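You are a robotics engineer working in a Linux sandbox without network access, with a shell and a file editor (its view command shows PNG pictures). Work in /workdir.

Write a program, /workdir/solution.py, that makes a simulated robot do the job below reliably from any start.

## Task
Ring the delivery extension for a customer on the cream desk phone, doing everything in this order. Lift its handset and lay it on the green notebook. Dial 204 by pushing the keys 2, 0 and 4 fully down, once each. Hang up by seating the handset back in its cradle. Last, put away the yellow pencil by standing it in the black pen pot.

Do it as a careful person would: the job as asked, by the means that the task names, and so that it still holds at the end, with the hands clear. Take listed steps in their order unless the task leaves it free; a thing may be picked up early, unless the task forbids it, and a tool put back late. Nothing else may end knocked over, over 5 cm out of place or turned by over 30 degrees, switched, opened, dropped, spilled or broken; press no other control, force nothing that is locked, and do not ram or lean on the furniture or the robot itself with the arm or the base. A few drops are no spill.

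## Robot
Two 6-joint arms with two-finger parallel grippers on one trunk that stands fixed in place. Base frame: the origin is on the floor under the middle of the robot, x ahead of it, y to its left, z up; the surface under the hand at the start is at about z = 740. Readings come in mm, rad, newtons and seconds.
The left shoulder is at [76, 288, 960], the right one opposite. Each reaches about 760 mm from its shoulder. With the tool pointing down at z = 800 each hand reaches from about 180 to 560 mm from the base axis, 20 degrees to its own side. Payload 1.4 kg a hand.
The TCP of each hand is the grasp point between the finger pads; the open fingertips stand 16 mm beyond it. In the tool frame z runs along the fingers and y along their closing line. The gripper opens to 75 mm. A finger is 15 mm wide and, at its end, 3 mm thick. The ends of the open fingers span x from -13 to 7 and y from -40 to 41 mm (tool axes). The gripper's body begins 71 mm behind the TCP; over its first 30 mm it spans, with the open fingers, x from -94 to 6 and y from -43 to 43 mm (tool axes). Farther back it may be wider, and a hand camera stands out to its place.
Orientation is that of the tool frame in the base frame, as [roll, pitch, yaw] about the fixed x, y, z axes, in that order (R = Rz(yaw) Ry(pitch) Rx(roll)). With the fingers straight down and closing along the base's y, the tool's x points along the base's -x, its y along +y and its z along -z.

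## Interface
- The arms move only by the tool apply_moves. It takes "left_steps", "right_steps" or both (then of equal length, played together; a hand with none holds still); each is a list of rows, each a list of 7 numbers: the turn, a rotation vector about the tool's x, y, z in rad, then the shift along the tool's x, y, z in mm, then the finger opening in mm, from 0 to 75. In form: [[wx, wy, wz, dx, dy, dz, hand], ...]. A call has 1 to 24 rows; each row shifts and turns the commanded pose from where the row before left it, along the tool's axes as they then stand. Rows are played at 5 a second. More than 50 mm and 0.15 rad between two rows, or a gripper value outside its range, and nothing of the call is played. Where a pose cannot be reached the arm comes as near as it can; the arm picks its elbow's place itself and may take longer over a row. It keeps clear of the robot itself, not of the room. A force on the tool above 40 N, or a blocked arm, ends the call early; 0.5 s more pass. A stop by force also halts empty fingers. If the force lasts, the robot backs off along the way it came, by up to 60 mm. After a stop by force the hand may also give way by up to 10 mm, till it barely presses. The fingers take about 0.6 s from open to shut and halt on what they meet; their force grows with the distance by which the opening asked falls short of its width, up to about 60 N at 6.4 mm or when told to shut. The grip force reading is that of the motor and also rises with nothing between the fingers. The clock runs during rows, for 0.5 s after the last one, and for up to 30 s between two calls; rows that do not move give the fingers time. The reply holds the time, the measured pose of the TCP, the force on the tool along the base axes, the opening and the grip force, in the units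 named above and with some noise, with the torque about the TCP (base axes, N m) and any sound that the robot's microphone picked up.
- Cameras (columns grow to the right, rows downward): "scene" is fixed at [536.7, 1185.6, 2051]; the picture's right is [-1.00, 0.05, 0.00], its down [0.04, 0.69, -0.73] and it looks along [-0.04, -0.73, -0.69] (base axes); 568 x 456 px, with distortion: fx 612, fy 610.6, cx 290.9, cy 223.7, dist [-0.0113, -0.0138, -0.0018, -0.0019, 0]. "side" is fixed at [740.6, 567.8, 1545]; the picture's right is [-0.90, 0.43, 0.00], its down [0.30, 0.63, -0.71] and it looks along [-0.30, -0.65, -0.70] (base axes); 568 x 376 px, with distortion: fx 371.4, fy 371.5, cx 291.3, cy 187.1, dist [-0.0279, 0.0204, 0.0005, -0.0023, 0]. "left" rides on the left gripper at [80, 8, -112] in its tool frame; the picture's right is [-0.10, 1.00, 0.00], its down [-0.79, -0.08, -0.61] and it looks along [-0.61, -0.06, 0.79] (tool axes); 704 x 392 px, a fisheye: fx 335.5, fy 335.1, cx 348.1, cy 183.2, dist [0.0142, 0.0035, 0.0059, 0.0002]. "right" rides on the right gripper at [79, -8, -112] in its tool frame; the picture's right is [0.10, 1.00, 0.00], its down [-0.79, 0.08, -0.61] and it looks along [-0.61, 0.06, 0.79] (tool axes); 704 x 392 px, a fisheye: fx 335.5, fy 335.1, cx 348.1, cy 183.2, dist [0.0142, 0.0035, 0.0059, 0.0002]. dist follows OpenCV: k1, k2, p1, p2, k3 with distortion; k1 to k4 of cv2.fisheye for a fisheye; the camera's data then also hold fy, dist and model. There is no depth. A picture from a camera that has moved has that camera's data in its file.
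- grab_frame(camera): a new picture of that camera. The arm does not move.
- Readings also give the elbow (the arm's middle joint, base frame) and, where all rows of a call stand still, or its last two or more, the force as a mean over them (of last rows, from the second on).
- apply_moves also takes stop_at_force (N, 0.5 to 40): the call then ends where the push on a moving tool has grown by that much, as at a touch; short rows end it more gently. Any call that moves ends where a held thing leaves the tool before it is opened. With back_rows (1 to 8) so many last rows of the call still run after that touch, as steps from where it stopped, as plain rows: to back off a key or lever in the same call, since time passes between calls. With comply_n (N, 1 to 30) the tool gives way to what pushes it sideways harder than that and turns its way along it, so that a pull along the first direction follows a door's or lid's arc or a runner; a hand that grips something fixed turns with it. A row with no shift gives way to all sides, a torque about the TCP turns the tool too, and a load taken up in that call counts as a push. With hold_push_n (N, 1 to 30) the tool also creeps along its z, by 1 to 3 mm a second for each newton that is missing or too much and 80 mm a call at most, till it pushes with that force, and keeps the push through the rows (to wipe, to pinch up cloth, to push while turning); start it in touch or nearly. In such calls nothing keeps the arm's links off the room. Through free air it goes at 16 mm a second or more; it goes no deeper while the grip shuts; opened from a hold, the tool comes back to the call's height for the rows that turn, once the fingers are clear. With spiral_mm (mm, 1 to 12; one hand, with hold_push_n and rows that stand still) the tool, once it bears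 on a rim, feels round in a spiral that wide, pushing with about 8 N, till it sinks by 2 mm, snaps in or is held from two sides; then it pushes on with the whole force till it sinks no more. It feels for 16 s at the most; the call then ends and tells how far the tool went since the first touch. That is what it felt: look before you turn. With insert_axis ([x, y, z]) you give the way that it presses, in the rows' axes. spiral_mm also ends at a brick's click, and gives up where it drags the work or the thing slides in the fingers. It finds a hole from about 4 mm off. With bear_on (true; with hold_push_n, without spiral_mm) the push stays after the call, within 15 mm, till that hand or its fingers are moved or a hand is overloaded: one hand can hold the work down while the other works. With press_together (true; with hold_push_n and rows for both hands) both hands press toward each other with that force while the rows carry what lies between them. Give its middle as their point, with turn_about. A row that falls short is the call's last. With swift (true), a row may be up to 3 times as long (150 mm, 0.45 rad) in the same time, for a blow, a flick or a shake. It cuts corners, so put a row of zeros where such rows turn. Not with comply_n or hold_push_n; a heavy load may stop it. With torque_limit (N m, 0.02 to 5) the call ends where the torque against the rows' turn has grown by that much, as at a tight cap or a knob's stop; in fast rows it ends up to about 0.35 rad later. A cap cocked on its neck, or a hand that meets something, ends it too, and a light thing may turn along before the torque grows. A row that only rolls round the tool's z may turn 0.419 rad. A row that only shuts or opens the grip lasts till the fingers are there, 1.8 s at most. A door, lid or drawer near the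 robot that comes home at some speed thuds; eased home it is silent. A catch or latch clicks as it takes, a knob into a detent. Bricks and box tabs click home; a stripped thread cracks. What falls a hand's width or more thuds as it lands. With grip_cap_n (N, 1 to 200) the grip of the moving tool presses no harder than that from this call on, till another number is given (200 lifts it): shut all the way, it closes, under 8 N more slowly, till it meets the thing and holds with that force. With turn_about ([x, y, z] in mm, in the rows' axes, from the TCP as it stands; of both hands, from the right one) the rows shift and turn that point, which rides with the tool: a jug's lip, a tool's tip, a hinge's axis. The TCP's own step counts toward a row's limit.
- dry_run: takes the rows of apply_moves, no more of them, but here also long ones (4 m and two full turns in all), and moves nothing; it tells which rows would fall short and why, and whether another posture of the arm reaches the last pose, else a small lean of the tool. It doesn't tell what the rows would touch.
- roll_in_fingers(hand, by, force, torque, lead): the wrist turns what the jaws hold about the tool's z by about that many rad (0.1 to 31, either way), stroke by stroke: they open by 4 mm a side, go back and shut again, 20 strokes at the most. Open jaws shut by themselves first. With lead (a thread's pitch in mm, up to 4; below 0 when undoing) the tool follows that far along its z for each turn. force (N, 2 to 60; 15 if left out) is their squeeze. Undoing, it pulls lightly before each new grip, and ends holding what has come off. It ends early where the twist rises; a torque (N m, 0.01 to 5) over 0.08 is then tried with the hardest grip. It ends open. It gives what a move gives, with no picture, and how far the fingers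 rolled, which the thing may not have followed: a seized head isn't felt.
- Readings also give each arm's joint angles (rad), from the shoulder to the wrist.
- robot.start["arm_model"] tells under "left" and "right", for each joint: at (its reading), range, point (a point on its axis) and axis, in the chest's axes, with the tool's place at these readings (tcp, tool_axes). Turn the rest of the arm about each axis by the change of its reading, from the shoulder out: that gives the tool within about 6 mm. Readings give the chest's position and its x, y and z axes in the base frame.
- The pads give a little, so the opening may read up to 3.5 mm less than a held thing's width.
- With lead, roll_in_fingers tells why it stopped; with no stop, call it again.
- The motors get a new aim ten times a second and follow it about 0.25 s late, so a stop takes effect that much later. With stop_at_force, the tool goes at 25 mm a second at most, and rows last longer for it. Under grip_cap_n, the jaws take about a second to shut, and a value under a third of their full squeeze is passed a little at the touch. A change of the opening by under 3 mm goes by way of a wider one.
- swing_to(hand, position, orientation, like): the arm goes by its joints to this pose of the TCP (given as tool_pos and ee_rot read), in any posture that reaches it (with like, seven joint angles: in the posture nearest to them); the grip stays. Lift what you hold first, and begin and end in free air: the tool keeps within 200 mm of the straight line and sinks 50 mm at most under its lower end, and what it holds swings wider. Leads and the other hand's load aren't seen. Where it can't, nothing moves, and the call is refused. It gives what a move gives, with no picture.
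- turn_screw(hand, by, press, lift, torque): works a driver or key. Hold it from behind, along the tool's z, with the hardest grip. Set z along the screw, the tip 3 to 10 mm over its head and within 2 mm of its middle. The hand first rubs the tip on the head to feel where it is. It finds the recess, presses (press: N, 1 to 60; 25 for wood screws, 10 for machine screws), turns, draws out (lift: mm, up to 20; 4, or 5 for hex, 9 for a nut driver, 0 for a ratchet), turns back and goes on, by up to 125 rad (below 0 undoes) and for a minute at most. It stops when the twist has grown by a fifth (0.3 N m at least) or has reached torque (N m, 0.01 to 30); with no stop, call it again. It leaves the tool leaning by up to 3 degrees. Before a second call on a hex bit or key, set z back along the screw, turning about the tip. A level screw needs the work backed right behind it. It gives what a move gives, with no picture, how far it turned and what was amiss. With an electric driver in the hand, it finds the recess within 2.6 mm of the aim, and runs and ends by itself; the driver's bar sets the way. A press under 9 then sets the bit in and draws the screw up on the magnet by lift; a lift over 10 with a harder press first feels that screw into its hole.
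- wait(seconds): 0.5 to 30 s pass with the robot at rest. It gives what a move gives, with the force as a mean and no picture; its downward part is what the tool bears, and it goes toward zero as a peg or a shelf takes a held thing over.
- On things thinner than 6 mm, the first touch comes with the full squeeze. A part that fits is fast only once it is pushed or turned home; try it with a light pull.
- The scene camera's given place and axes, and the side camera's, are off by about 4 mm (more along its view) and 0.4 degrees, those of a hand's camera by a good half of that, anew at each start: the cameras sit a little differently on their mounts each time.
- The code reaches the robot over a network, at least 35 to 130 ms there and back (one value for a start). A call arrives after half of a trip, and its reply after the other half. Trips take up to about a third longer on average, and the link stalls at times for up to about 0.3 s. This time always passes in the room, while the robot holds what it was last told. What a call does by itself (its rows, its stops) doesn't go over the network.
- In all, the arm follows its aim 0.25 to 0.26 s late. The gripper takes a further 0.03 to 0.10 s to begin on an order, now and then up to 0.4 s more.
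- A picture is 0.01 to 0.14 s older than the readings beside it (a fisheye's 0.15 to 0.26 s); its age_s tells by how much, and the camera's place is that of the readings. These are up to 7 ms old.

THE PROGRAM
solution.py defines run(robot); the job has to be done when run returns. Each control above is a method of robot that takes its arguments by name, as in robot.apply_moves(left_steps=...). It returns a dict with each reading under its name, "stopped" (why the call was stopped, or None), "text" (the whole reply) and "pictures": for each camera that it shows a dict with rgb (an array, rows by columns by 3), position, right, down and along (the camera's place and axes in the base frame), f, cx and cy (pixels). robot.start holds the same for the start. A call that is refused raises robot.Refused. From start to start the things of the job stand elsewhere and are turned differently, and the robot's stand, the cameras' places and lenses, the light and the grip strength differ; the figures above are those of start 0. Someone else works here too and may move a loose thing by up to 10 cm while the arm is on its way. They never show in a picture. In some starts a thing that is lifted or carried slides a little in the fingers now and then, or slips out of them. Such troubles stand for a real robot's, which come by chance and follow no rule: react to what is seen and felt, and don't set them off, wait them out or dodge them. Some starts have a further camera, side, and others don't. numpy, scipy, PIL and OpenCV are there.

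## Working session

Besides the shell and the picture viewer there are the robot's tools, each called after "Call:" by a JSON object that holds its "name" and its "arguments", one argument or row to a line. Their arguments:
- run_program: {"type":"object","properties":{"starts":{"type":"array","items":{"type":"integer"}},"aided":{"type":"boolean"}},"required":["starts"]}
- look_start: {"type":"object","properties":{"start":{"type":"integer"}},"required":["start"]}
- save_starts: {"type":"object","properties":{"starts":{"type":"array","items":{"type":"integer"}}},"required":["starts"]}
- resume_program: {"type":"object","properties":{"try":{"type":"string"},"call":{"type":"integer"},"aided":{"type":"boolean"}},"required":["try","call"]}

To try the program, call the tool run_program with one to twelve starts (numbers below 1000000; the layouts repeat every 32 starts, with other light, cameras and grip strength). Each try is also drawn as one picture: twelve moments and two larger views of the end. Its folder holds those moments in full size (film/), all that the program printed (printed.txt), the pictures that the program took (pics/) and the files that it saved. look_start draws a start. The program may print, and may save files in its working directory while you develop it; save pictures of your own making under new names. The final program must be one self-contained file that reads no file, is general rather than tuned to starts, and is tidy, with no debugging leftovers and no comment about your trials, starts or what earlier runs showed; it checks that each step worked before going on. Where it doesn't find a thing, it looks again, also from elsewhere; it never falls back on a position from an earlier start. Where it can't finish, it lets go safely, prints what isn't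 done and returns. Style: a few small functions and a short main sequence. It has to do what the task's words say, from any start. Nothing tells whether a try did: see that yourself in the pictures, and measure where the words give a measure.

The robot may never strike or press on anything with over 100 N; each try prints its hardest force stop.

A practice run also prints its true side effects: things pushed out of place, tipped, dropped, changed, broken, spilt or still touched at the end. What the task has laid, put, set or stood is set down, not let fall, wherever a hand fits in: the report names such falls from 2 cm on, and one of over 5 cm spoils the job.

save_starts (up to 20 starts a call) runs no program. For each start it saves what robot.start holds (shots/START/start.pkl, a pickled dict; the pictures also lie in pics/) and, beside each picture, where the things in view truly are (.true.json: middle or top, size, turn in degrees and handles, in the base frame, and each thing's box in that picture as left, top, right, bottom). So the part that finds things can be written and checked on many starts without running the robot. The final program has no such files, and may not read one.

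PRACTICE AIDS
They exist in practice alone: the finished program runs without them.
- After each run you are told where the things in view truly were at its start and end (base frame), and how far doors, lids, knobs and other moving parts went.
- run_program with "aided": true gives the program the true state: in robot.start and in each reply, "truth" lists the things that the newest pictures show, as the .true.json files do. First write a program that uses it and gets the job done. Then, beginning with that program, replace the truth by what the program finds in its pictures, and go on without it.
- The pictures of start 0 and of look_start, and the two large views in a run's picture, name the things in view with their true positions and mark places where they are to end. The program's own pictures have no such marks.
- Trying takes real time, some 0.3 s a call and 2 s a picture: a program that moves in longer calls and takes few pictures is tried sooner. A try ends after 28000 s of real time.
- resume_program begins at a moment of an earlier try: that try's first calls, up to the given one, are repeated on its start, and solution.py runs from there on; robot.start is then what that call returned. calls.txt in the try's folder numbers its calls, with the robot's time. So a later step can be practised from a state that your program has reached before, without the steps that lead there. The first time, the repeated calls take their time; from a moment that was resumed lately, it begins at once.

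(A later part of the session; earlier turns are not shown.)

```bash
cd /workdir; cat src/f_steps.py
```

```text
# ---------------------------------------------------------------- moving the handset
# A grasp is the tool's pose in the handset's frame.

GRASPS = [hand_pose([along, 0, height], 0, pitch) for pitch, along, height in
          [(75, 0, 27), (65, 0, 27), (65, -15, 27), (60, -15, 27), (60, -27, 27), (60, -34, 32)]]
ODD_GRASPS = [shift(along, 0, 27 + abs(lean) / 5) @ turn("x", lean) @ hand_pose([0, 0, 0], 0, pitch)
              for lean in (0, 12, -12, 24, -24, 35, -35)
              for pitch, along in [(75, 0), (90, 0), (60, -15), (105, 15), (60, -35), (120, 35)]]


def choose(arms, options):
    """The first arm that reaches all the poses of one of its options, and that option; else the nearest miss."""
    misses = []
    for arm in arms:
        if arm.phone is None:
            find_phone(arm)
        for option, poses in options(arm):
            misses.append((max(arm.solve(T)[1] for T in poses), arm, option))
            if misses[-1][0] < 0.5:
                DEBUG("chose", arm.side, len(misses))
                return arm, option
        arm.park()
    miss, arm, option = min(misses, key=lambda entry: entry[0], default=(np.inf, None, None))
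    DEBUG("nearest miss", miss, arm and arm.side)
    if miss > 10:
        raise Unfinished("neither arm reaches")
    return arm, option


def resting_pose(arm, notebook, *grasps):
    """The handset lengthwise on the notebook, turned as little as may be; None if out of reach."""
    natural, top = heading(-arm.phone[:3, 2]) - 10, notebook @ shift(0, 0, NOTEBOOK.heights[0])
    poses = [(top @ turn("z", end + skew), skew) for end in (0, 180) for skew in range(-24, 25, 4)]
    poses.sort(key=lambda p: abs((heading(p[0][:3, 0]) - natural + 180) % 360 - 180) + abs(p[1]) ** 2 / 30)
    return next((T for T, _ in poses if arm.reaches(*(shift(h * UP) @ T @ g for g in grasps for h in (0, 45)))), None)


def handset_options(arm):
    notebook = find(arm, NOTEBOOK)
    close_in(arm, [CRADLE @ GRASPS[0] @ shift(0, 0, -130)])
    for grasp in GRASPS:
        if resting_pose(arm, notebook, grasp) is not None:
            yield grasp, [arm.phone @ CRADLE @ shift(0, 0, -4) @ grasp]


def in_cradle(job):
    """Looks closely at the cradle. Tells whether the handset is in it, and notes how far it is off its seat."""
    arm = job.arm
    try:
        view = close_in(arm, [CRADLE @ job.grasp @ shift(0, 0, -80)])
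    except Unfinished:
        return False  # a fallen handset may hide the keys
    seat = arm.phone @ CRADLE
    fits = [fit_handset(view, seat @ shift(along, 0, 0), (0.01, 0.01, 1, 8, 4, 0.01)) for along in (0, 32)]
    score, seen = max(fits, key=lambda fit: fit[0])
    along = (inv(seat) @ seen)[0, 3]
    job.seated, job.display = score > 0.5 and abs(along - 1) < 2.5, read_display(arm, view)
    job.seat = CRADLE @ shift(along * (score > 0.5 and along > 5), 0, 0)
    rough = fit_handset(view, arm.phone @ job.seat, (2, 3, 3, 8, 6, 4))[0]
    DEBUG("seated?", job.seated, score, along, "rough", rough, [round(fit[0], 2) for fit in fits])
    DEBUG_HANDSET("seat", score, seat)
    arm.move(seat @ job.grasp @ shift(0, 0, -130))
    return max(score, rough) > 0.5


def on_notebook(job):
    """Looks down on where the handset should lie. Tells whether it does, with both ends on the notebook."""
    view = job.arm.look_down(job.handset[:3, 3])
    green, notebook = spot(view, NOTEBOOK, job.notebook)
    flat = shift(*job.handset[:2, 3], DESK + NOTEBOOK.heights[0]) @ turn("z", heading(job.handset[:3, 0]))
    score, seen = fit_handset(view, flat, (1, 1, 4, 8, 8, 0.3))
    DEBUG_THING("under", NOTEBOOK, green, notebook)
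    DEBUG_HANDSET("on notebook?", score, seen)
    ends = abs(apply(inv(notebook) @ seen, [(-85, 0, 0), (85, 0, 0)])).max(axis=0)
    if green < 0.35 or score < 0.55 or ends[0] > NOTEBOOK.length / 2 or ends[1] > NOTEBOOK.width / 2 - 10:
        return False
    job.handset = seen if np.any(np.array(gap(seen, flat)) > [13, 5]) else flat
    return True


def locate_handset(job):
    """Looks where the handset was last, and then all round. Notes its pose and what it lies on."""
    arm, job.seated = job.arm, False
    arm.grip(64)
    if gap(job.handset, arm.phone @ CRADLE)[0] < 130 and in_cradle(job):
        job.place, job.handset = "cradle", arm.phone @ job.seat
        return
    arm.rise(230)
    if not (found := on_notebook(job)):
        job.handset = search_handset(arm, job.handset)
        found = on_notebook(job)
    job.place = "notebook" if found and arm.reaches(job.handset @ job.grasp, within=10) else "astray"
    DEBUG("place", job.place)


def take_from_cradle(job):
    arm, grasp = job.arm, job.seat @ job.grasp
    arm.move(arm.phone @ grasp @ shift(0, 0, -130))
    close_in(arm, [grasp @ shift(0, 0, -back) for back in (80, 35)])
    arm.settle(arm.phone @ grasp, step=12)
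    see_phone(arm)
    DEBUG("at grasp", (inv(arm.phone @ CRADLE) @ arm.pose() @ inv(job.grasp))[:3, 3])
    arm.settle(arm.phone @ grasp, step=12)
    arm.take(36, 50, apply(inv(job.grasp), HANDSET_BOX))
    DEBUG_HELD(arm, job.grasp)
    free = arm.phone @ job.seat @ shift(10, 0, 10) @ job.grasp
    arm.move(free, 6)
    arm.move(shift(45 * UP) @ free, 12)
    DEBUG_HELD(arm, job.grasp)


def take_from_desk(job):
    arm = job.arm
    if job.place == "astray":
        job.held_by = next((grasp for grasp in ODD_GRASPS if arm.reaches(job.handset @ grasp)), None)
        DEBUG("odd grasp", job.held_by is not None and job.held_by[:3, 2:].T.round(2).tolist())
        if job.held_by is None:
            raise Unfinished("the handset lies out of reach")
    arm.grip(72)
    for back in (150, 70):
        arm.settle(job.handset @ job.held_by @ shift(0, 0, -back), 2.5)
        score, seen = fit_handset(arm.look(), job.handset, (1, 3, 4, 2, 8, 5))
        DEBUG_HANDSET("near", score, seen)
        if score < 0.35 or abs((inv(job.handset) @ seen)[1, 3]) > 15:
            raise Lost
        if job.place == "astray":
            job.handset = seen
    arm.settle(job.handset @ job.held_by, step=15)
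    arm.take(36, 54, apply(inv(job.held_by), HANDSET_BOX))
    DEBUG_HELD(arm, job.held_by)
    arm.move(shift(70 * UP) @ arm.pose(), 15)


def put_on_notebook(job):
    arm = job.arm
    if (rest := resting_pose(arm, job.notebook, job.grasp, job.held_by)) is None:
        raise Unfinished("the notebook is out of reach")
    arm.move(shift(80 * UP) @ rest @ job.held_by, 25)
    arm.settle(shift(45 * UP) @ rest @ job.held_by, 3, 20)
    DEBUG_HELD(arm, job.held_by)
    arm.touch(shift(25 * UP) @ rest @ job.held_by, -UP, 48)
    DEBUG("touch", (arm.pose() - rest @ job.held_by)[:3, 3])
    arm.move(arm.pose())
    DEBUG_HELD(arm, job.held_by)


def lower_into_cradle(job):
    """Lowers the handset a little too far up the cradle. Tells whether it has gone down between the walls."""
    arm, aside = job.arm, 3
    for _ in range(4):
        close_in(arm, [CRADLE @ shift(13, aside, 50) @ job.held_by])
        job.held_by = see_hold(arm, job.held_by)
        if gap(job.held_by, job.grasp)[1] > 9:
            break
        close_in(arm, [CRADLE @ shift(13, aside, 24) @ job.held_by])
        DEBUG_HELD(arm, job.held_by)
        arm.touch(arm.phone @ CRADLE @ shift(13, aside, 17) @ job.held_by, -arm.phone[:3, 2], 32)
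        see_phone(arm)
        _, off, height = (inv(arm.phone @ CRADLE) @ arm.pose() @ inv(job.held_by))[:3, 3]
        DEBUG("touch", (inv(arm.phone @ CRADLE) @ arm.pose() @ inv(job.held_by))[:3, 3], "yaw", aside)
        if height < 6:
            return True
        aside = np.clip(aside - off, -5, 8)
    arm.move(arm.phone @ CRADLE @ shift(18, 0, 80) @ job.held_by, 15)
    return False


def put_in_cradle(job):
    """Lowers the handset into the cradle and slides it down to its stop; else lays it down for a new grasp."""
    arm = job.arm
    arm.move(arm.phone @ CRADLE @ shift(18, 0, 80) @ job.held_by, 25)
    if not lower_into_cradle(job):
        return put_on_notebook(job)
    up_the_face, start = arm.phone[:3, 1], shift(1.5 * arm.phone[:3, 2]) @ arm.pose()
    arm.move(start)
    arm.touch(shift(-4 * up_the_face) @ start, -up_the_face, 22)
    DEBUG("slide", (inv(arm.phone @ CRADLE) @ arm.pose() @ inv(job.held_by))[:3, 3])
    arm.move(arm.pose())
    DEBUG_HELD(arm, job.held_by)


def carry_handset(job, put):
    """Takes the handset from where it lies and puts it down, and then sees what has become of it."""
    arm, job.held_by = job.arm, job.grasp
    with suppress(Lost):
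        take_from_cradle(job) if job.place == "cradle" else take_from_desk(job)
        put(job)
    arm.grip(64)
    job.handset = arm.pose() @ inv(job.held_by)
    DEBUG("let go at", job.handset[:3, 3])
    arm.move(arm.pose() @ shift(0, 0, -60), 15)
    locate_handset(job)


def lay_handset(job):
    for _ in range(5):
        if job.place == "notebook":
            return
        job.notebook = find(job.arm, NOTEBOOK)
        job.arm.grip(64)
        carry_handset(job, put_on_notebook)
    raise Unfinished("the handset would not stay on the notebook")


def hang_up(job):
    call = job.display
    locate_handset(job)
    for _ in range(4):
        lay_handset(job)
        carry_handset(job, put_in_cradle)
        DEBUG("display", likeness(call, job.display))
        if job.seated and digits_shown(job.display) > 0 and not likeness(call, job.display) > 0.5:
            return
    raise Unfinished("the handset would not sit in its cradle")


# ---------------------------------------------------------------- dialling

NUMBER = "204"


def pointer_for(arm, key):
    """The tool's pose with its shut tip on a key, in the phone's frame; None if out of reach.

    It is the steepest that the arm reaches, so that the wrist stays above the things on the desk."""
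    side = np.sign(arm.shoulder[1])
    for lean, yaw in product(range(20, -16, -5), (12, 20)):
        pointer = (shift(*KEYS[key], 0) @ turn("y", -side * yaw) @ hand_pose([0, 0, 0], 90, 90 + lean, -side * 90)
                   @ shift(4 - TIP[0], 0, -TIP[2]))
        if arm.reaches(arm.phone @ shift(0, 0, -14) @ pointer, arm.phone @ shift(0, 0, 25) @ pointer):
            return pointer
    return None


def keypad_options(arm):
    pointers = [pointer_for(arm, key) for key in NUMBER]
    if all(pointer is not None for pointer in pointers):
        yield pointers, [arm.phone @ pointer for pointer in pointers]


def press_key(arm, pointer):
    """Pushes a key until it clicks and on to its stop, and lets go of it at once, so that it cannot bounce."""
    arm.move(arm.phone @ shift(0, 0, 13) @ pointer)
    since_click = 0
    for lag in arm.creep(arm.phone @ shift(0, 0, 7) @ pointer, -arm.phone[:3, 2], 28, 1.3):
        since_click += since_click > 0 or "click" in arm.readings["text"]
        if lag > (3.5 if since_click > 3 else 10):
            break
    DEBUG(" push", since_click, lag, (inv(arm.phone) @ arm.pose() - pointer)[:3, 3])
    arm.withdraw(shift(arm.phone[:3, :3] @ [0, 12, 25]) @ arm.pose())
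    arm.move(arm.phone @ shift(0, 15, 35) @ pointer)


def key_in(job, arm, pointer, digits):
    """Presses a key if the display shows so many digits. Tells whether it then shows one more."""
    for presses in range(4):
        job.display = read_display(arm, close_in(arm, [shift(0, 0, 20) @ pointer]))
        shown = digits_shown(job.display)
        if shown != digits or presses == 3:
            return presses > 0 and shown == digits + 1
        press_key(arm, pointer)


def dial(job):
    """Dials the number. Tells whether the call went through."""
    job.arm.park()
    arm, pointers = choose(job.arms[::-1], keypad_options)
    arm.grip(0)
    arm.move(arm.phone @ shift(0, 30, 100) @ pointers[0])
    close_in(arm, [shift(0, 10, 55) @ pointers[0]])
    answered = all(key_in(job, arm, pointer, digits) for digits, pointer in enumerate(pointers))
    arm.move(arm.phone @ shift(0, 30, 100) @ pointers[-1])
    arm.park()
    return answered


# ---------------------------------------------------------------- the pencil
# It is taken near one end; `pinch` is the tool's pose in a frame at the other end, with x along the pencil.

PINCHES = [shift(147, 0, 0) @ hand_pose([0, 0, 0], yaw, pitch) @ shift(-corner, 0, -16)
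           for yaw, pitch, corner in [(0, 112, -5), (0, 105, -5), (0, 98, -5), (0, 90, -5), (180, 57, 7)]]


def standing(pot, yaw, height, lean=0):
    """The pencil's frame when it stands over the pot's middle."""
    return shift(pot[:3, 3] + height * UP) @ turn("z", yaw) @ turn("y", lean - 90) @ shift(0, 0, -3.5)


def clearance(arm, tool, pot):
    """How far the open gripper stays from the pot and the pens that lean out of it."""
    points = apply(inv(pot) @ tool, np.vstack([*arm.gripper(34), BODY]))
    aside = abs(points[:, :2]).max(axis=1)
    return min(np.maximum(aside - 39, points[:, 2] - 95).min(), np.maximum(aside - 58, points[:, 2] - 128).min() + 4)


def pot_yaw(arm, pot, pinch):
    """The direction from which the arm can stand the pencil in the pot, or None."""
    for yaw in arm.bearing(pot[:3, 3]) + np.array([0, 30, -30, 60, -60, 90, -90, 120, -120]):
        if arm.reaches(*(standing(pot, yaw, height, lean) @ pinch for height, lean in [(-5, 0), (0, 12), (140, 0)])):
            return yaw
    return None


def pencil_options(arm, pencil, pot):
    for room, pinch, end in product((12, 3), PINCHES, (0, 180)):
        grasp = turn("z", end) @ shift(-91, 0, 0) @ pinch
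        if clearance(arm, pencil @ grasp, pot) > room and pot_yaw(arm, pot, pinch) is not None:
            yield (grasp, pinch), [pencil @ grasp, pencil @ shift(0, 0, 35) @ grasp]


def take_pencil(arm, pencil, grasp):
    arm.grip(34)
    arm.move(pencil @ shift(0, 0, 200) @ grasp)
    for height in (130, 45):
        arm.settle(pencil @ shift(0, 0, height) @ grasp, 2.5)
        score, seen = spot(arm.look(), PENCIL, pencil)
        DEBUG_THING("near", PENCIL, score, seen)
        if score < 0.45 or gap(seen, pencil)[0] > 35 or abs(seen[:3, 0] @ pencil[:3, 0]) < 0.95:
            raise Lost
        pencil = seen if seen[:3, 0] @ pencil[:3, 0] > 0 else seen @ turn("z", 180)
    arm.settle(pencil @ shift(0, 0, 24) @ grasp, 1.5, 15)
    arm.touch(pencil @ shift(0, 0, 16) @ grasp, -UP, 40)
    DEBUG("touch", (inv(pencil) @ arm.pose() @ inv(grasp))[:3, 3])
    arm.move(arm.pose())
    arm.take(2.5, 11)
    arm.move(shift(35 * UP) @ arm.pose(), 12)


def put_in_pot(arm, pot, pinch):
    """Stands the pencil on the pot's floor, and leans it toward a wall before letting go. Returns the pot's pose."""
    DEBUG_HELD(arm, pinch, "pencil")
    arm.rise(160)
    tool = arm.pose()
    arm.move(shift(pot[:3, 3] + 230 * UP - apply(tool @ inv(pinch), [100, 0, 0])) @ tool)
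    score, seen = spot(arm.look(), POT, pot)
    DEBUG_THING("over", POT, score, seen)
    DEBUG_HELD(arm, pinch, "pencil")
    pot = seen if score > 0.45 and gap(seen, pot)[0] < 30 else find(arm, POT)
    if (yaw := pot_yaw(arm, pot, pinch)) is None:
        raise Lost
    arm.settle(standing(pot, yaw, 150) @ pinch, 3, 25)
    arm.settle(standing(pot, yaw, 110) @ pinch, 2, 15)
    DEBUG_HELD(arm, pinch, "pencil")
    arm.settle(standing(pot, yaw, 45) @ pinch, 2, 10)
    arm.touch(standing(pot, yaw, 22) @ pinch, -UP, 36)
    DEBUG("touch", (arm.pose() @ inv(pinch))[:3, 3])
    upright = shift(UP) @ arm.pose()
    foot = shift((upright @ inv(pinch))[:3, 3]) @ frame(pot[:3, :3])
    leans = [foot @ turn(axis, angle) @ inv(foot) @ upright for axis in "xy" for angle in (19, -19)]
    leans.sort(key=lambda T: -T[:3, 3] @ upright[:3, 2])
    arm.settle(next((T for T in leans if arm.reaches(T)), upright), 3, 10)
    DEBUG_HELD(arm, pinch, "pencil")
    arm.grip(34)
    arm.move(shift(50 * UP) @ arm.pose() @ shift(0, 0, -70), 15)


def pencil_in_pot(arm, pot):
    """Looks into the pot's mouth for the pencil's yellow."""
    arm.grip(75)
    view = arm.look_down(pot[:3, 3] + POT.heights[-1] * UP, 330)
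    score, pot = spot(view, POT, pot)
    x, y, _ = np.moveaxis(apply(pot, np.mgrid[-32:33, -32:33, 0:1].T[0]), -1, 0)
    yellow = np.nan_to_num(plan_view(view, yellowness(balanced(view)), x, y, POT.heights[-1])).mean()
    DEBUG("in pot?", score, yellow)
    DEBUG_TRUTH("stowed", "pencil")
    return score > POT.least_score and yellow > 0.03


def stow_pencil(job):
    job.arm.park()
    arms = sorted(job.arms[::-1], key=lambda arm: arm.phone is None)
    for _ in range(5):
        pot, pencil = find(arms[0], POT), find(arms[0], PENCIL)
        arm, (grasp, pinch) = choose(arms, lambda arm: pencil_options(arm, pencil, pot))
        DEBUG("pinch", pinch[:3, 2], "clear", clearance(arm, pencil @ grasp, pot))
        with suppress(Lost):
            take_pencil(arm, pencil, grasp)
            put_in_pot(arm, pot, pinch)
        with suppress(Lost):
            arm.put_back()
        if pencil_in_pot(arm, pot):
            return
        arm.park()
    raise Unfinished("the pencil would not go into the pot")


# ---------------------------------------------------------------- the job

def get_ready(job):
    for arm in job.arms[::-1]:
        arm.park()
    for arm in job.arms:
        arm.align_camera()
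        arm.park()
    job.arm, job.grasp = choose(job.arms, handset_options)
    job.place, job.seat, job.handset = "cradle", CRADLE, job.arm.phone @ CRADLE


def ring(job):
    """Dials; after a wrong digit it hangs up and begins again."""
    for _ in range(2):
        if dial(job):
            return
        hang_up(job)
        lay_handset(job)
    if not dial(job):
        hang_up(job)
        raise Unfinished("the call did not go through")


STEPS = [("get ready", get_ready), ("lay the handset on the notebook", lay_handset), (f"dial {NUMBER}", ring),
         ("hang up", hang_up), ("stand the pencil in the pot", stow_pencil)]


@DEBUG_RUN
def run(robot):
    readings = dict(robot.start)
    job = SimpleNamespace(arms=[Arm(robot, side, readings) for side in ("left", "right")], display=None)
    for i, (_, step) in enumerate(STEPS):
        try:
            DEBUG("=====", step.__name__)
            step(job)
        except (Unfinished, robot.Refused) as reason:
            print(f"Not done: {', '.join(name for name, _ in STEPS[i:])} ({reason}).")
            break
    for arm in job.arms:
        with suppress(Lost, robot.Refused):
            if arm.held:
                arm.put_back()
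            arm.park()
```

```bash
cd /workdir; cat src/e_things.py src/e2_handset.py
```

```text
# ---------------------------------------------------------------- things on the desk
# A thing's frame sits on the desk under its middle, with x along its length.

Thing = namedtuple("Thing", "name length width heights tint least_score")


def greenness(rgb):
    r, g, b = np.moveaxis(rgb, -1, 0)
    return np.clip((g - np.maximum(r, b)) / (g + 0.05) / 0.16 - 0.2, 0, 1)


def yellowness(rgb):
    r, g, b = np.moveaxis(rgb, -1, 0)
    return np.clip((np.minimum(r, g) - b - 0.6 * np.maximum(0, r - 1.5 * g)) / (r + 0.15) / 0.22 - 0.15, 0, 1)


def darkness(rgb):
    return np.clip((0.55 - rgb.mean(axis=-1)) / 0.2, 0, 1)


NOTEBOOK = Thing("green notebook", 210, 155, [13], greenness, 0.4)
PENCIL = Thing("yellow pencil", 164, 8, [4], yellowness, 0.55)
POT = Thing("pen pot", 78, 78, [0, 45, 92], darkness, 0.55)


def plan_view(view, image, x, y, height):
    """An image as it lies on a level plane over the desk."""
    return view.read(image, view.project(np.dstack([x, y, 0 * x + DESK + height])))


def balanced(view):
    """The picture's colours as fractions of the desk's."""
    x, y = np.mgrid[280:680:8, -450:450:8]
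    colours = plan_view(view, view.rgb, x, y, 0).reshape(-1, 3)
    colours = colours[np.isfinite(colours[:, 0])]
    if len(colours) < 50:
        return view.rgb / 200
    return view.rgb / np.median(colours[colours.sum(axis=1) >= np.percentile(colours.sum(axis=1), 60)], axis=0)


def mean_over(image, weights):
    return cv2.filter2D(image, -1, weights / weights.sum(), borderType=cv2.BORDER_CONSTANT)


def spot(view, thing, near, half=(250, 250), cell=2):
    """Where a view best shows a thing, in a field round a pose: how well (0 to 1), and its pose."""
    x, y = np.meshgrid(*(np.arange(m - h, m + h, cell) for m, h in zip(near[:2, 3], half)), indexing="ij")
    tint = thing.tint(balanced(view))
    shape = np.fmin.reduce([plan_view(view, tint, x, y, height) for height in thing.heights])
    unseen, shape = np.float32(np.isnan(shape)), np.float32(np.nan_to_num(shape))
    shape = ndimage.white_tophat(shape, int((1.4 * thing.width + 12) / cell))
    radius = int(np.hypot(thing.length, thing.width) / 2 + 25) // cell
    a, b = np.mgrid[-radius:radius + 1, -radius:radius + 1] * cell
    best = (0, near)
    for yaw in np.radians(np.arange(0, 180, 2.5)):
        outside = np.maximum(abs(a * np.cos(yaw) + b * np.sin(yaw)) - thing.length / 2,
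                             abs(b * np.cos(yaw) - a * np.sin(yaw)) - thing.width / 2)
        inside = np.clip(0.5 - outside / cell, 0, 1)
        rim = np.clip(1 - abs(outside - 9) / 9, 0, 1)
        scores = mean_over(shape + 0.3 * unseen, inside) - mean_over(shape, rim)
        at = np.unravel_index(scores.argmax(), scores.shape)
        if scores[at] > best[0]:
            best = (scores[at], shift(x[at], y[at], DESK) @ turn("z", np.degrees(yaw)))
    return best


def overviews(arm):
    """Views of the desk, one after the other: from the fixed cameras, then from the hand."""
    for camera in ("scene", "side"):
        if camera in arm.robot.start["pictures"]:
            yield View(arm.robot.grab_frame(camera=camera)["pictures"][camera])
    for x, y in [(400, 0.4), (400, -0.2), (400, 1.1), (560, 0.7), (560, 0)]:
        yield arm.look_down(np.array([x, y * arm.shoulder[1], DESK]), 440)


def inspect(arm, thing, guess):
    """Looks down on a thing from close by. Returns its pose, or None."""
    for _ in range(3):
        score, pose = spot(arm.look_down(guess[:3, 3]), thing, guess)
        DEBUG_THING("inspect", thing, score, pose)
        if score < 0.35:
            return None
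        if score > thing.least_score and gap(pose, guess)[0] < 45:
            return pose
        guess = pose
    return None


def find(arm, thing):
    arm.rise()
    for view in overviews(arm):
        score, guess = spot(view, thing, shift(450, 0.6 * arm.shoulder[1], DESK), (270, 400), 3)
        DEBUG_THING("overview", thing, score, guess)
        if score > 0.28 and (pose := inspect(arm, thing, guess)) is not None:
            return pose
    raise Unfinished(f"the {thing.name} was not found")


# ---------------------------------------------------------------- seeing the handset
# Its frame sits under its middle, level with what it rests on, with x toward the earpiece.

CRADLE = shift(-103, 46.5, -3.4) @ turn("z", 90)
HANDSET_BOX = np.array([*product(range(-102, 103, 34), (-25, 25), (0, 39))])


def arch(x):
    """The height of the handset's back."""
    return 38.5 - 13.6 * (x / 98) ** 2


def handset_outline(eye):
    """Each point is on the upper or the lower edge, whichever the eye sees farther out."""
    pairs, normals = [], []
    for side in (1, -1):
        for x in np.linspace(-88, 88, 23):
            pairs.append([(x, side * 21.8, arch(x)), (x, side * 23.8, 7) if abs(x) > 58 else (x, side * 21.8, arch(x) - 10.7)])
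            normals.append((0, side, 0))
        for y in np.linspace(-15, 15, 8):
            pairs.append([(side * 97.3, y, 28), (side * 97.3, y, 7)])
            normals.append((side, 0, 0))
    pairs, normals = np.array(pairs), np.array(normals)
    outward = np.arctan2(np.sum((pairs - eye) * normals[:, None], axis=2), eye[2] - pairs[..., 2])
    return pairs[np.arange(len(pairs)), outward.argmax(axis=1)], normals, np.cross(normals, UP)


def fit_handset(view, guess, spread=(1, 3, 4, 8, 8, 3)):
    """How much of a plain, pale handset a view shows near a pose (0 to 1), and its exact pose."""
    T, agree, seen = fit_edges(view, np.sqrt(view.rgb), guess, handset_outline, (8, 6, 4, 3, 2), spread, 1.0)
    back = np.array([(x, y, arch(x)) for x in range(-88, 89, 2) for y in (-13, 0, 13)])
    light = view.read(view.light / np.percentile(view.light, 80), view.project(back, T)).reshape(-1, 3)
    marked = (abs(np.diff(light, axis=0)) > 0.04) | (light[1:] < 0.6)
    sunk = T[2, 3] < DESK - 12
    return agree / max(seen, 40) - 2 * marked.mean() - 0.5 * sunk, T


def see_hold(arm, grasp):
    """The grasp as it is now: the handset may have tipped or sunk between the fingers."""
    arm.load = []
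    view, tool, pivot = arm.look(), arm.pose(), shift(grasp[:3, 3])
    rim = np.array([(x, side * 21.8, arch(x), 0, side, 0) for side in (1, -1) for x in range(-70, 93, 2)]
                   + [(97.3, y, 28, 1, 0, 1) for y in range(-16, 17, 2)])
    holds = [pivot @ turn("y", tip) @ shift(0, 0, sunk) @ inv(pivot) @ grasp for tip in range(-20, 16) for sunk in range(-10, 13)]
    pixels, beyond = (view.project([apply(inv(hold), points) for hold in holds], tool) for points in (rim[:, :3], rim[:, :3] + rim[:, 3:]))
    image, across = cv2.GaussianBlur(np.sqrt(view.rgb), (0, 0), 1), 2 * unit(beyond - pixels)
    edges = np.tanh(norm(view.read(image, pixels + across) - view.read(image, pixels - across), axis=-1) / 1.5)
    contrast = np.nan_to_num(edges, nan=0.6).mean(axis=1) - [gap(hold, grasp)[1] / 300 for hold in holds]
    hold = holds[contrast.argmax()] if contrast.max() > 0.65 else grasp
    DEBUG("hold", contrast.max(), "tip", np.degrees(rotvec((grasp @ inv(hold))[:3, :3])[1]), "sunk", (hold - grasp)[2, 3])
    arm.load = apply(inv(hold), HANDSET_BOX)
    return hold


def handset_guesses(view, near, facing):
    """The likeliest poses near a point: lying any way, or with the earpiece propped up on the phone."""
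    places = np.mgrid[-180:181:5, -180:181:5, 0:1].reshape(3, -1).T + [*near[:2], DESK + 4]
    points, normals, _ = (part[::2] for part in handset_outline(1e4 * UP))
    points[:, 2] = arch(points[:, 0])
    image, trials = cv2.GaussianBlur(view.light, (0, 0), 1.0), []
    for yaw, tilt in [*product(range(0, 180, 5), [0]), *product(facing + np.arange(-30, 31, 5), (12, 24, 36))]:
        T = turn("z", yaw) @ shift(-90, 0, 0) @ turn("y", -tilt) @ shift(90, 0, 0)
        outer, inner, core = (view.read(image, view.project(places[:, None] + apply(T, points + out * normals))) for out in (4, -4, -12))
        scores = np.nansum(np.tanh(abs(inner - outer) / 0.6) - np.tanh(abs(inner - core) / 0.6), axis=1)
        trials.append((scores.max(), shift(places[scores.argmax()]) @ T))
    guesses = []
    for _, T in sorted(trials, key=lambda trial: -trial[0]):
        if all(gap(T, other)[0] > 15 or gap(T, other)[1] > 15 for other in guesses):
            guesses.append(T)
    return guesses[:6]


def search_handset(arm, last):
    """The handset's likeliest pose in views from three sides, taken where it was last and then farther afield."""
    facing = heading(-arm.phone[:3, 2])
    for offset in [(-40, 0, 0), (-180, 0, 0), (-60, 160, 0), (-60, -160, 0)]:
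        point = apply(shift(*last[:2, 3], DESK + 20) @ turn("z", facing), offset)
        views = [arm.look_down(point, aside=aside) for aside in (-28, 0, 28)]
        trials = []
        for guess in [T for view in views for T in handset_guesses(view, point, facing)]:
            best, second, _ = sorted((fit_handset(view, guess) for view in views), key=lambda fit: -fit[0])
            trials.append(((best[0] + second[0]) / 2, best[1]))
        score, T = max(trials, key=lambda trial: trial[0])
        DEBUG_HANDSET("search", score, T)
        if score > 0.55:
            return T if T[:3, 0] @ (last @ turn("z", -15))[:3, 0] > 0 else T @ turn("z", 180)
    raise Unfinished("the handset was not found")
```

```bash
cd /workdir; cat src/c_arm.py; cat src/0_head.py
```

```text
# ---------------------------------------------------------------- arms

JOINTS = [0, 1, 3, 4, 5, 6]
SLACK = np.array([2.5, 10, 6.5, 4, 3.5, 4]) / 1000  # rad by which friction lets each joint trail its aim
TIP = np.array([1.0, 0.0, 16.0])
FINGER = np.array([(x, y, z) for z, back, thick in [(16, -5, 3), (-15, -25, 8), (-45, -55, 18), (-71, -94, 24)]
                   for x in (back, 7) for y in (0, thick)])
FINGER_RIM = np.array([(-37.3, 0, -32.8), (-20.9, 0, -5.8), (-4.5, 0, 14.7), (6.8, 0, 14.4), (6.8, 2.6, 14.4),
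                       (7.5, 7, -13), (7.5, 9.8, -19.8), (7.5, 15.2, -32.8)])  # as its camera sees it
BODY = np.array([*product(range(-94, 8, 20), range(-48, 49, 16), (-62, -100, -140)),
                 *product((30, 60, 100), (-28, 0, 28), (-95, -135))])  # with the camera
UP = np.array([0.0, 0.0, 1.0])


def finger_outline(eye):
    points, normals, tangents = [], [], []
    for side in (1, -1):
        for a, b in pairwise((FINGER_RIM + [0, 37.5, 0]) * [1, side, 1]):
            for point in np.linspace(a, b, int(norm(b - a) / 4) + 4)[1:-1]:
                points.append(point)
                normals.append(side * np.cross(b - a, point - eye))
                tangents.append(b - a)
    return np.array(points), unit(np.array(normals)), unit(np.array(tangents))


class Unfinished(Exception):
    """A step that could not be done."""


class Lost(Exception):
    """A thing has left the hand, or the place where it was seen."""


class Arm:
    """One arm. Its poses are true ones: the readings, corrected by what its camera has seen."""

    def __init__(self, robot, side, readings):
        self.robot, self.side, self.readings = robot, side, readings
        model, chest = robot.start["arm_model"][side], np.array(robot.start["chest position"])
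        self.zero, self.limits, self.axes = (np.array(model[k])[JOINTS] for k in ("at", "range", "axis"))
        self.pivots = np.array(model["point"])[JOINTS] + chest
        self.tool = frame(Rotation.from_matrix(np.transpose(model["tool_axes"])).as_matrix(), model["tcp"] + chest)
        self.mount = inv(self.read_pose()) @ camera_pose(robot.start["pictures"][side])
        self.offsets, self.base, self.sightings = np.zeros(6), np.zeros(3), []
        self.lead, self.pressing, self.opening, self.held, self.load = np.zeros(6), False, 75.0, 0, []
        self.shoulder, self.phone, self.taken_at = self.pivots[0], None, None
        self.keep_within(35)

    def keep_within(self, overreach):
        """Keeps the joints off their ends and the elbow bent: nearly straight, the readings go astray."""
        self.low, self.high = self.limits.T + np.array([[1], [-1]]) * [0.05, 0.05, 0.05, 0.17, 0.15, 0.05]
        self.low[2] = 0.24 + 2 * np.arccos(1 - (11 + max(0, overreach)) / 528)

    def reading(self, name):
        return np.array(self.readings[f"{self.side}_{name}"])

    def read_pose(self):
        return frame(Rotation.from_euler("xyz", self.reading("ee_rot")).as_matrix(), self.reading("tool_pos"))

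    def joints(self):
        return self.reading("joint angles")[JOINTS]

    def chain(self, q):
        """The tool's pose, and each joint's pivot and axis, at the joint angles q."""
        T, pivots, axes = np.eye(4), [], []
        for pivot, axis, R in zip(self.pivots, self.axes, rotation(self.axes * (q - self.zero)[:, None])):
            pivots.append(apply(T, pivot))
            axes.append(T[:3, :3] @ axis)
            T = T @ frame(R, pivot - R @ pivot)
        return T @ self.tool, np.array(pivots), np.array(axes)

    def true_pose(self, q):
        return shift(self.base) @ self.chain(q + self.offsets)[0]

    def pose(self):
        q = self.joints()
        return self.true_pose(q) @ inv(self.chain(q)[0]) @ self.read_pose()

    def solve(self, goal, q=(0, 0.3, 1.6, 0.6, 1.6, 0)):
        """The joint readings that come nearest to a true pose, and by how much they miss it."""
        q = np.array(q)
        low, high = np.minimum(self.low, q), np.maximum(self.high, q)
        for _ in range(40):
            T, pivots, axes = self.chain(q + self.offsets)
            miss = np.r_[goal[:3, 3] - self.base - T[:3, 3], 200 * rotvec(goal[:3, :3] @ T[:3, :3].T)]
            if norm(miss) < 0.02:
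                break
            jacobian = np.vstack([np.cross(axes, T[:3, 3] - pivots).T, 200 * axes.T])
            pull = jacobian.T @ miss
            jacobian[:, (q <= low) & (pull < 0) | (q >= high) & (pull > 0)] = 0
            step = np.linalg.solve(jacobian.T @ jacobian + 50 * np.eye(6), jacobian.T @ miss)
            q = np.clip(q + step * min(1, 0.4 / (abs(step).max() + 1e-9)), low, high)
            if abs(step).max() < 1e-5:
                break
        return q, norm(miss)

    def reaches(self, *goals, within=0.5):
        return all(self.solve(goal)[1] < within for goal in goals)

    def bearing(self, point):
        return heading(point - self.shoulder)

    def play(self, rows):
        rows = [[*map(float, row), float(self.opening)] for row in rows]
        self.readings.update(self.robot.apply_moves(**{f"{self.side}_steps": rows}))
        if self.held and ("left the tool" in self.readings["text"] or self.reading("opening") < self.held / 2):
            self.held = 0
            raise Lost
        return self.readings["stopped"]

    def rows_through(self, aims):
        rows = []
        for A, B in pairwise(self.chain(q)[0] for q in aims):
            distance, angle = gap(A, B)
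            parts = int(max(distance / 48, angle / 8.3)) + 1
            for i in range(parts):
                step = inv(between(A, B, i / parts)) @ between(A, B, (i + 1) / parts)
                rows.append(np.r_[rotvec(step[:3, :3]), step[:3, 3]])
        return rows

    def move(self, goal, step=35, lead=None):
        """Goes straight to a pose, `step` mm a row. Tells why it stopped early.

        Each joint's aim runs ahead of it by its slack, or by the given lead."""
        start = self.pose()
        distance, angle = gap(start, goal)
        path = [self.solve(start, self.joints())[0]]
        for t in np.linspace(0, 1, int(max(distance, 5 * angle) / step) + 2)[1:]:
            q, miss = self.solve(between(start, goal, t), path[-1])
            path.append(q)
        if miss > 50 and self.reaches(goal):
            path = np.linspace(path[0], self.solve(goal)[0], 2 * len(path))
        if lead is None:
            leads = SLACK * np.clip(np.diff(path, axis=0) / 0.002, -1, 1)
            last = self.lead if self.pressing else np.clip(self.lead, -SLACK, SLACK)  # what lies beyond it is sag
            aims = [path[0] + last, path[0] + leads[0], *(path[1:] + leads)]
        else:
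            aims = [path[0] + self.lead, path[-1] + lead]
        rows, self.lead, self.pressing = self.rows_through(aims), np.zeros(6), lead is not None
        for i in range(0, len(rows), 24):
            if self.play(rows[i:i + 24]):
                return self.readings["stopped"]
        self.lead = aims[-1] - self.solve(self.pose(), path[-1])[0]
        return None

    def settle(self, goal, within=1.2, step=35):
        """Moves to a pose and makes up for sag."""
        for _ in range(5):
            stopped = self.move(goal, step)
            distance, angle = gap(self.pose(), goal)
            DEBUG_MOVE(self, distance, angle)
            if stopped or max(distance, 2 * angle) < within:
                break
        return stopped

    def creep(self, start, way, reach, step=1.5):
        """Runs up to a pose and inches on, with no joint turning back. Yields how far the tool lags after each step."""
        self.move(start)
        lead = self.lead
        for depth in np.arange(step, reach, step):
            if self.move(shift(way * depth) @ start, lead=lead):
                return
            yield depth - way @ (self.pose() - start)[:3, 3]

    def touch(self, start, way, reach, give=4):
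        """Inches on until something holds the tool up."""
        for lag in self.creep(start, way, reach, 2):
            DEBUG_LAG(lag)
            if lag > give:
                break

    def withdraw(self, goal):
        """Leaves what it presses at one stroke, with all joints turning back together."""
        way = self.solve(goal, self.joints())[0] - self.solve(self.pose(), self.joints())[0]
        self.move(goal, lead=np.sign(way) * (abs(way) > 0.004) * SLACK * [1, 2.2, 1.5, 1, 1, 1])

    def grip(self, opening):
        self.opening, self.held = opening, 0
        self.play(np.zeros((3, 6)))

    def take(self, least, most, load=()):
        """Shuts the fingers on a thing whose width lies in that range; `load` are its corners in the tool's frame."""
        opening = self.opening
        self.grip(0)
        DEBUG("take", self.reading("opening"))
        if not least < self.reading("opening") < most:
            self.grip(opening)
            raise Lost
        self.held, self.load, self.taken_at = float(self.reading("opening")), load, self.pose()

    def put_back(self):
        """Sets down what the hand still holds where it was taken, and lifts the hand clear."""
        if self.held:
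            self.rise(200)
            self.move(shift(70 * UP) @ self.taken_at, 20)
            self.touch(shift(20 * UP) @ self.taken_at, -UP, 40)
            self.grip(self.held + 25)
        self.move(self.pose() @ shift(0, 0, -60), 20)
        self.rise(240)

    def gripper(self, opening):
        """The corners of the two fingers, in the tool's frame."""
        return [(FINGER + [0, opening / 2, 0]) * [1, side, 1] for side in (1, -1)]

    def picture(self):
        self.readings.update(self.robot.wait(seconds=0.5))
        return self.robot.grab_frame(camera=self.side)["pictures"][self.side]

    def look(self):
        """A view from the hand at rest, with the gripper and its load masked out."""
        view = View(self.picture(), self.pose() @ self.mount)
        for corners in [*self.gripper(self.reading("opening")), self.load if self.held else []]:
            for i in range(0, len(corners) - 4, 4):
                view.hide(corners[i:i + 8], self.pose())
        view.hidden[int(view.project(np.array([7.0, 0, -58]), self.pose())[1]):] = 1
        DEBUG_VIEW(self, view)
        return view

    def align_camera(self):
        """Learns how the camera sits on the hand from where it sees the open fingers against the desk."""
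        self.rise(200)
        self.grip(75)
        lightest = 0
        for x, y in [(330, 0.5), (330, 1.1), (400, 0.8), (280, 0.8)]:
            self.move(hand_pose([x, y * self.shoulder[1], DESK + 200], 0, 95))
            view = View(self.picture(), self.mount)
            lightest = np.maximum(lightest, np.sqrt(view.rgb.max(axis=2)))
            T, agree, seen = fit_edges(view, lightest, np.eye(4), finger_outline, (8, 6, 4, 2, 1.5), (0.15,) * 3 + (3,) * 3)
            DEBUG("align", self.side, agree, seen, apply(T, TIP) - TIP)
            if agree > 0.9 * seen:
                break
        self.mount = inv(T) @ self.mount

    def look_down(self, point, distance=410, aside=0):
        """A view from above that shows a point just over the fingertips."""
        hand = hand_pose((0, 0, 0), self.bearing(point) + aside, 84)
        self.move(shift(point - apply(hand @ self.mount, distance * unit(np.array([0, -0.2, 1])))) @ hand)
        return self.look()

    def rise(self, height=300):
        """Goes straight up until the tool is that high over the desk."""
        missing = DESK + height - self.pose()[2, 3]
        if missing > 20:
            self.move(shift(missing * UP) @ self.pose())

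    def park(self):
        self.rise(240)
        self.move(hand_pose(self.shoulder * [1, 1.05, 0] + [230, 0, DESK + 350], 0, 50))

    def calibrate(self, seen, height, upward):
        """Fits the joints' offsets to the sightings of a thing of known height and tilt. Returns its pose anew."""
        q, in_hand = self.joints(), inv(self.pose()) @ seen
        self.sightings.append((q, inv(self.true_pose(q)) @ seen, norm(in_hand[:3, 3]) / 250 + 0.7))
        home = np.array([0, 0.47, 1.63, 1.04, 1.57, 0])
        spread = np.r_[np.radians([1, 1, 1, 5, 2, 2]), 30, 30, 30]

        def misses(x):
            self.offsets, self.base = np.split(x * spread, [6])
            out = [x, (self.true_pose(home) - self.chain(home)[0])[:3, 3] / 6]
            for q, sighting, doubt in self.sightings[-12:]:
                T = self.true_pose(q) @ sighting
                out.append(np.r_[np.degrees(T[:2, :3] @ upward) / 0.5, (T[2, 3] - height) / 2.5] / doubt)
            return np.concatenate(out)

        misses(least_squares(misses, np.r_[self.offsets, self.base] / spread, loss="soft_l1", f_scale=2).x)
        self.keep_within(self.base[0])
        return self.pose() @ in_hand


"""Ring extension 204 on the desk phone, hang up, and put the pencil in its pot.

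Lengths are in mm and angles in degrees; a pose is a 4 x 4 matrix in the base frame.
"""
from collections import namedtuple
from contextlib import suppress
from itertools import pairwise, product
from types import SimpleNamespace

import cv2
import numpy as np
from numpy.linalg import inv, norm
from scipy import ndimage
from scipy.optimize import least_squares
from scipy.spatial.transform import Rotation

DESK = 740.0
```

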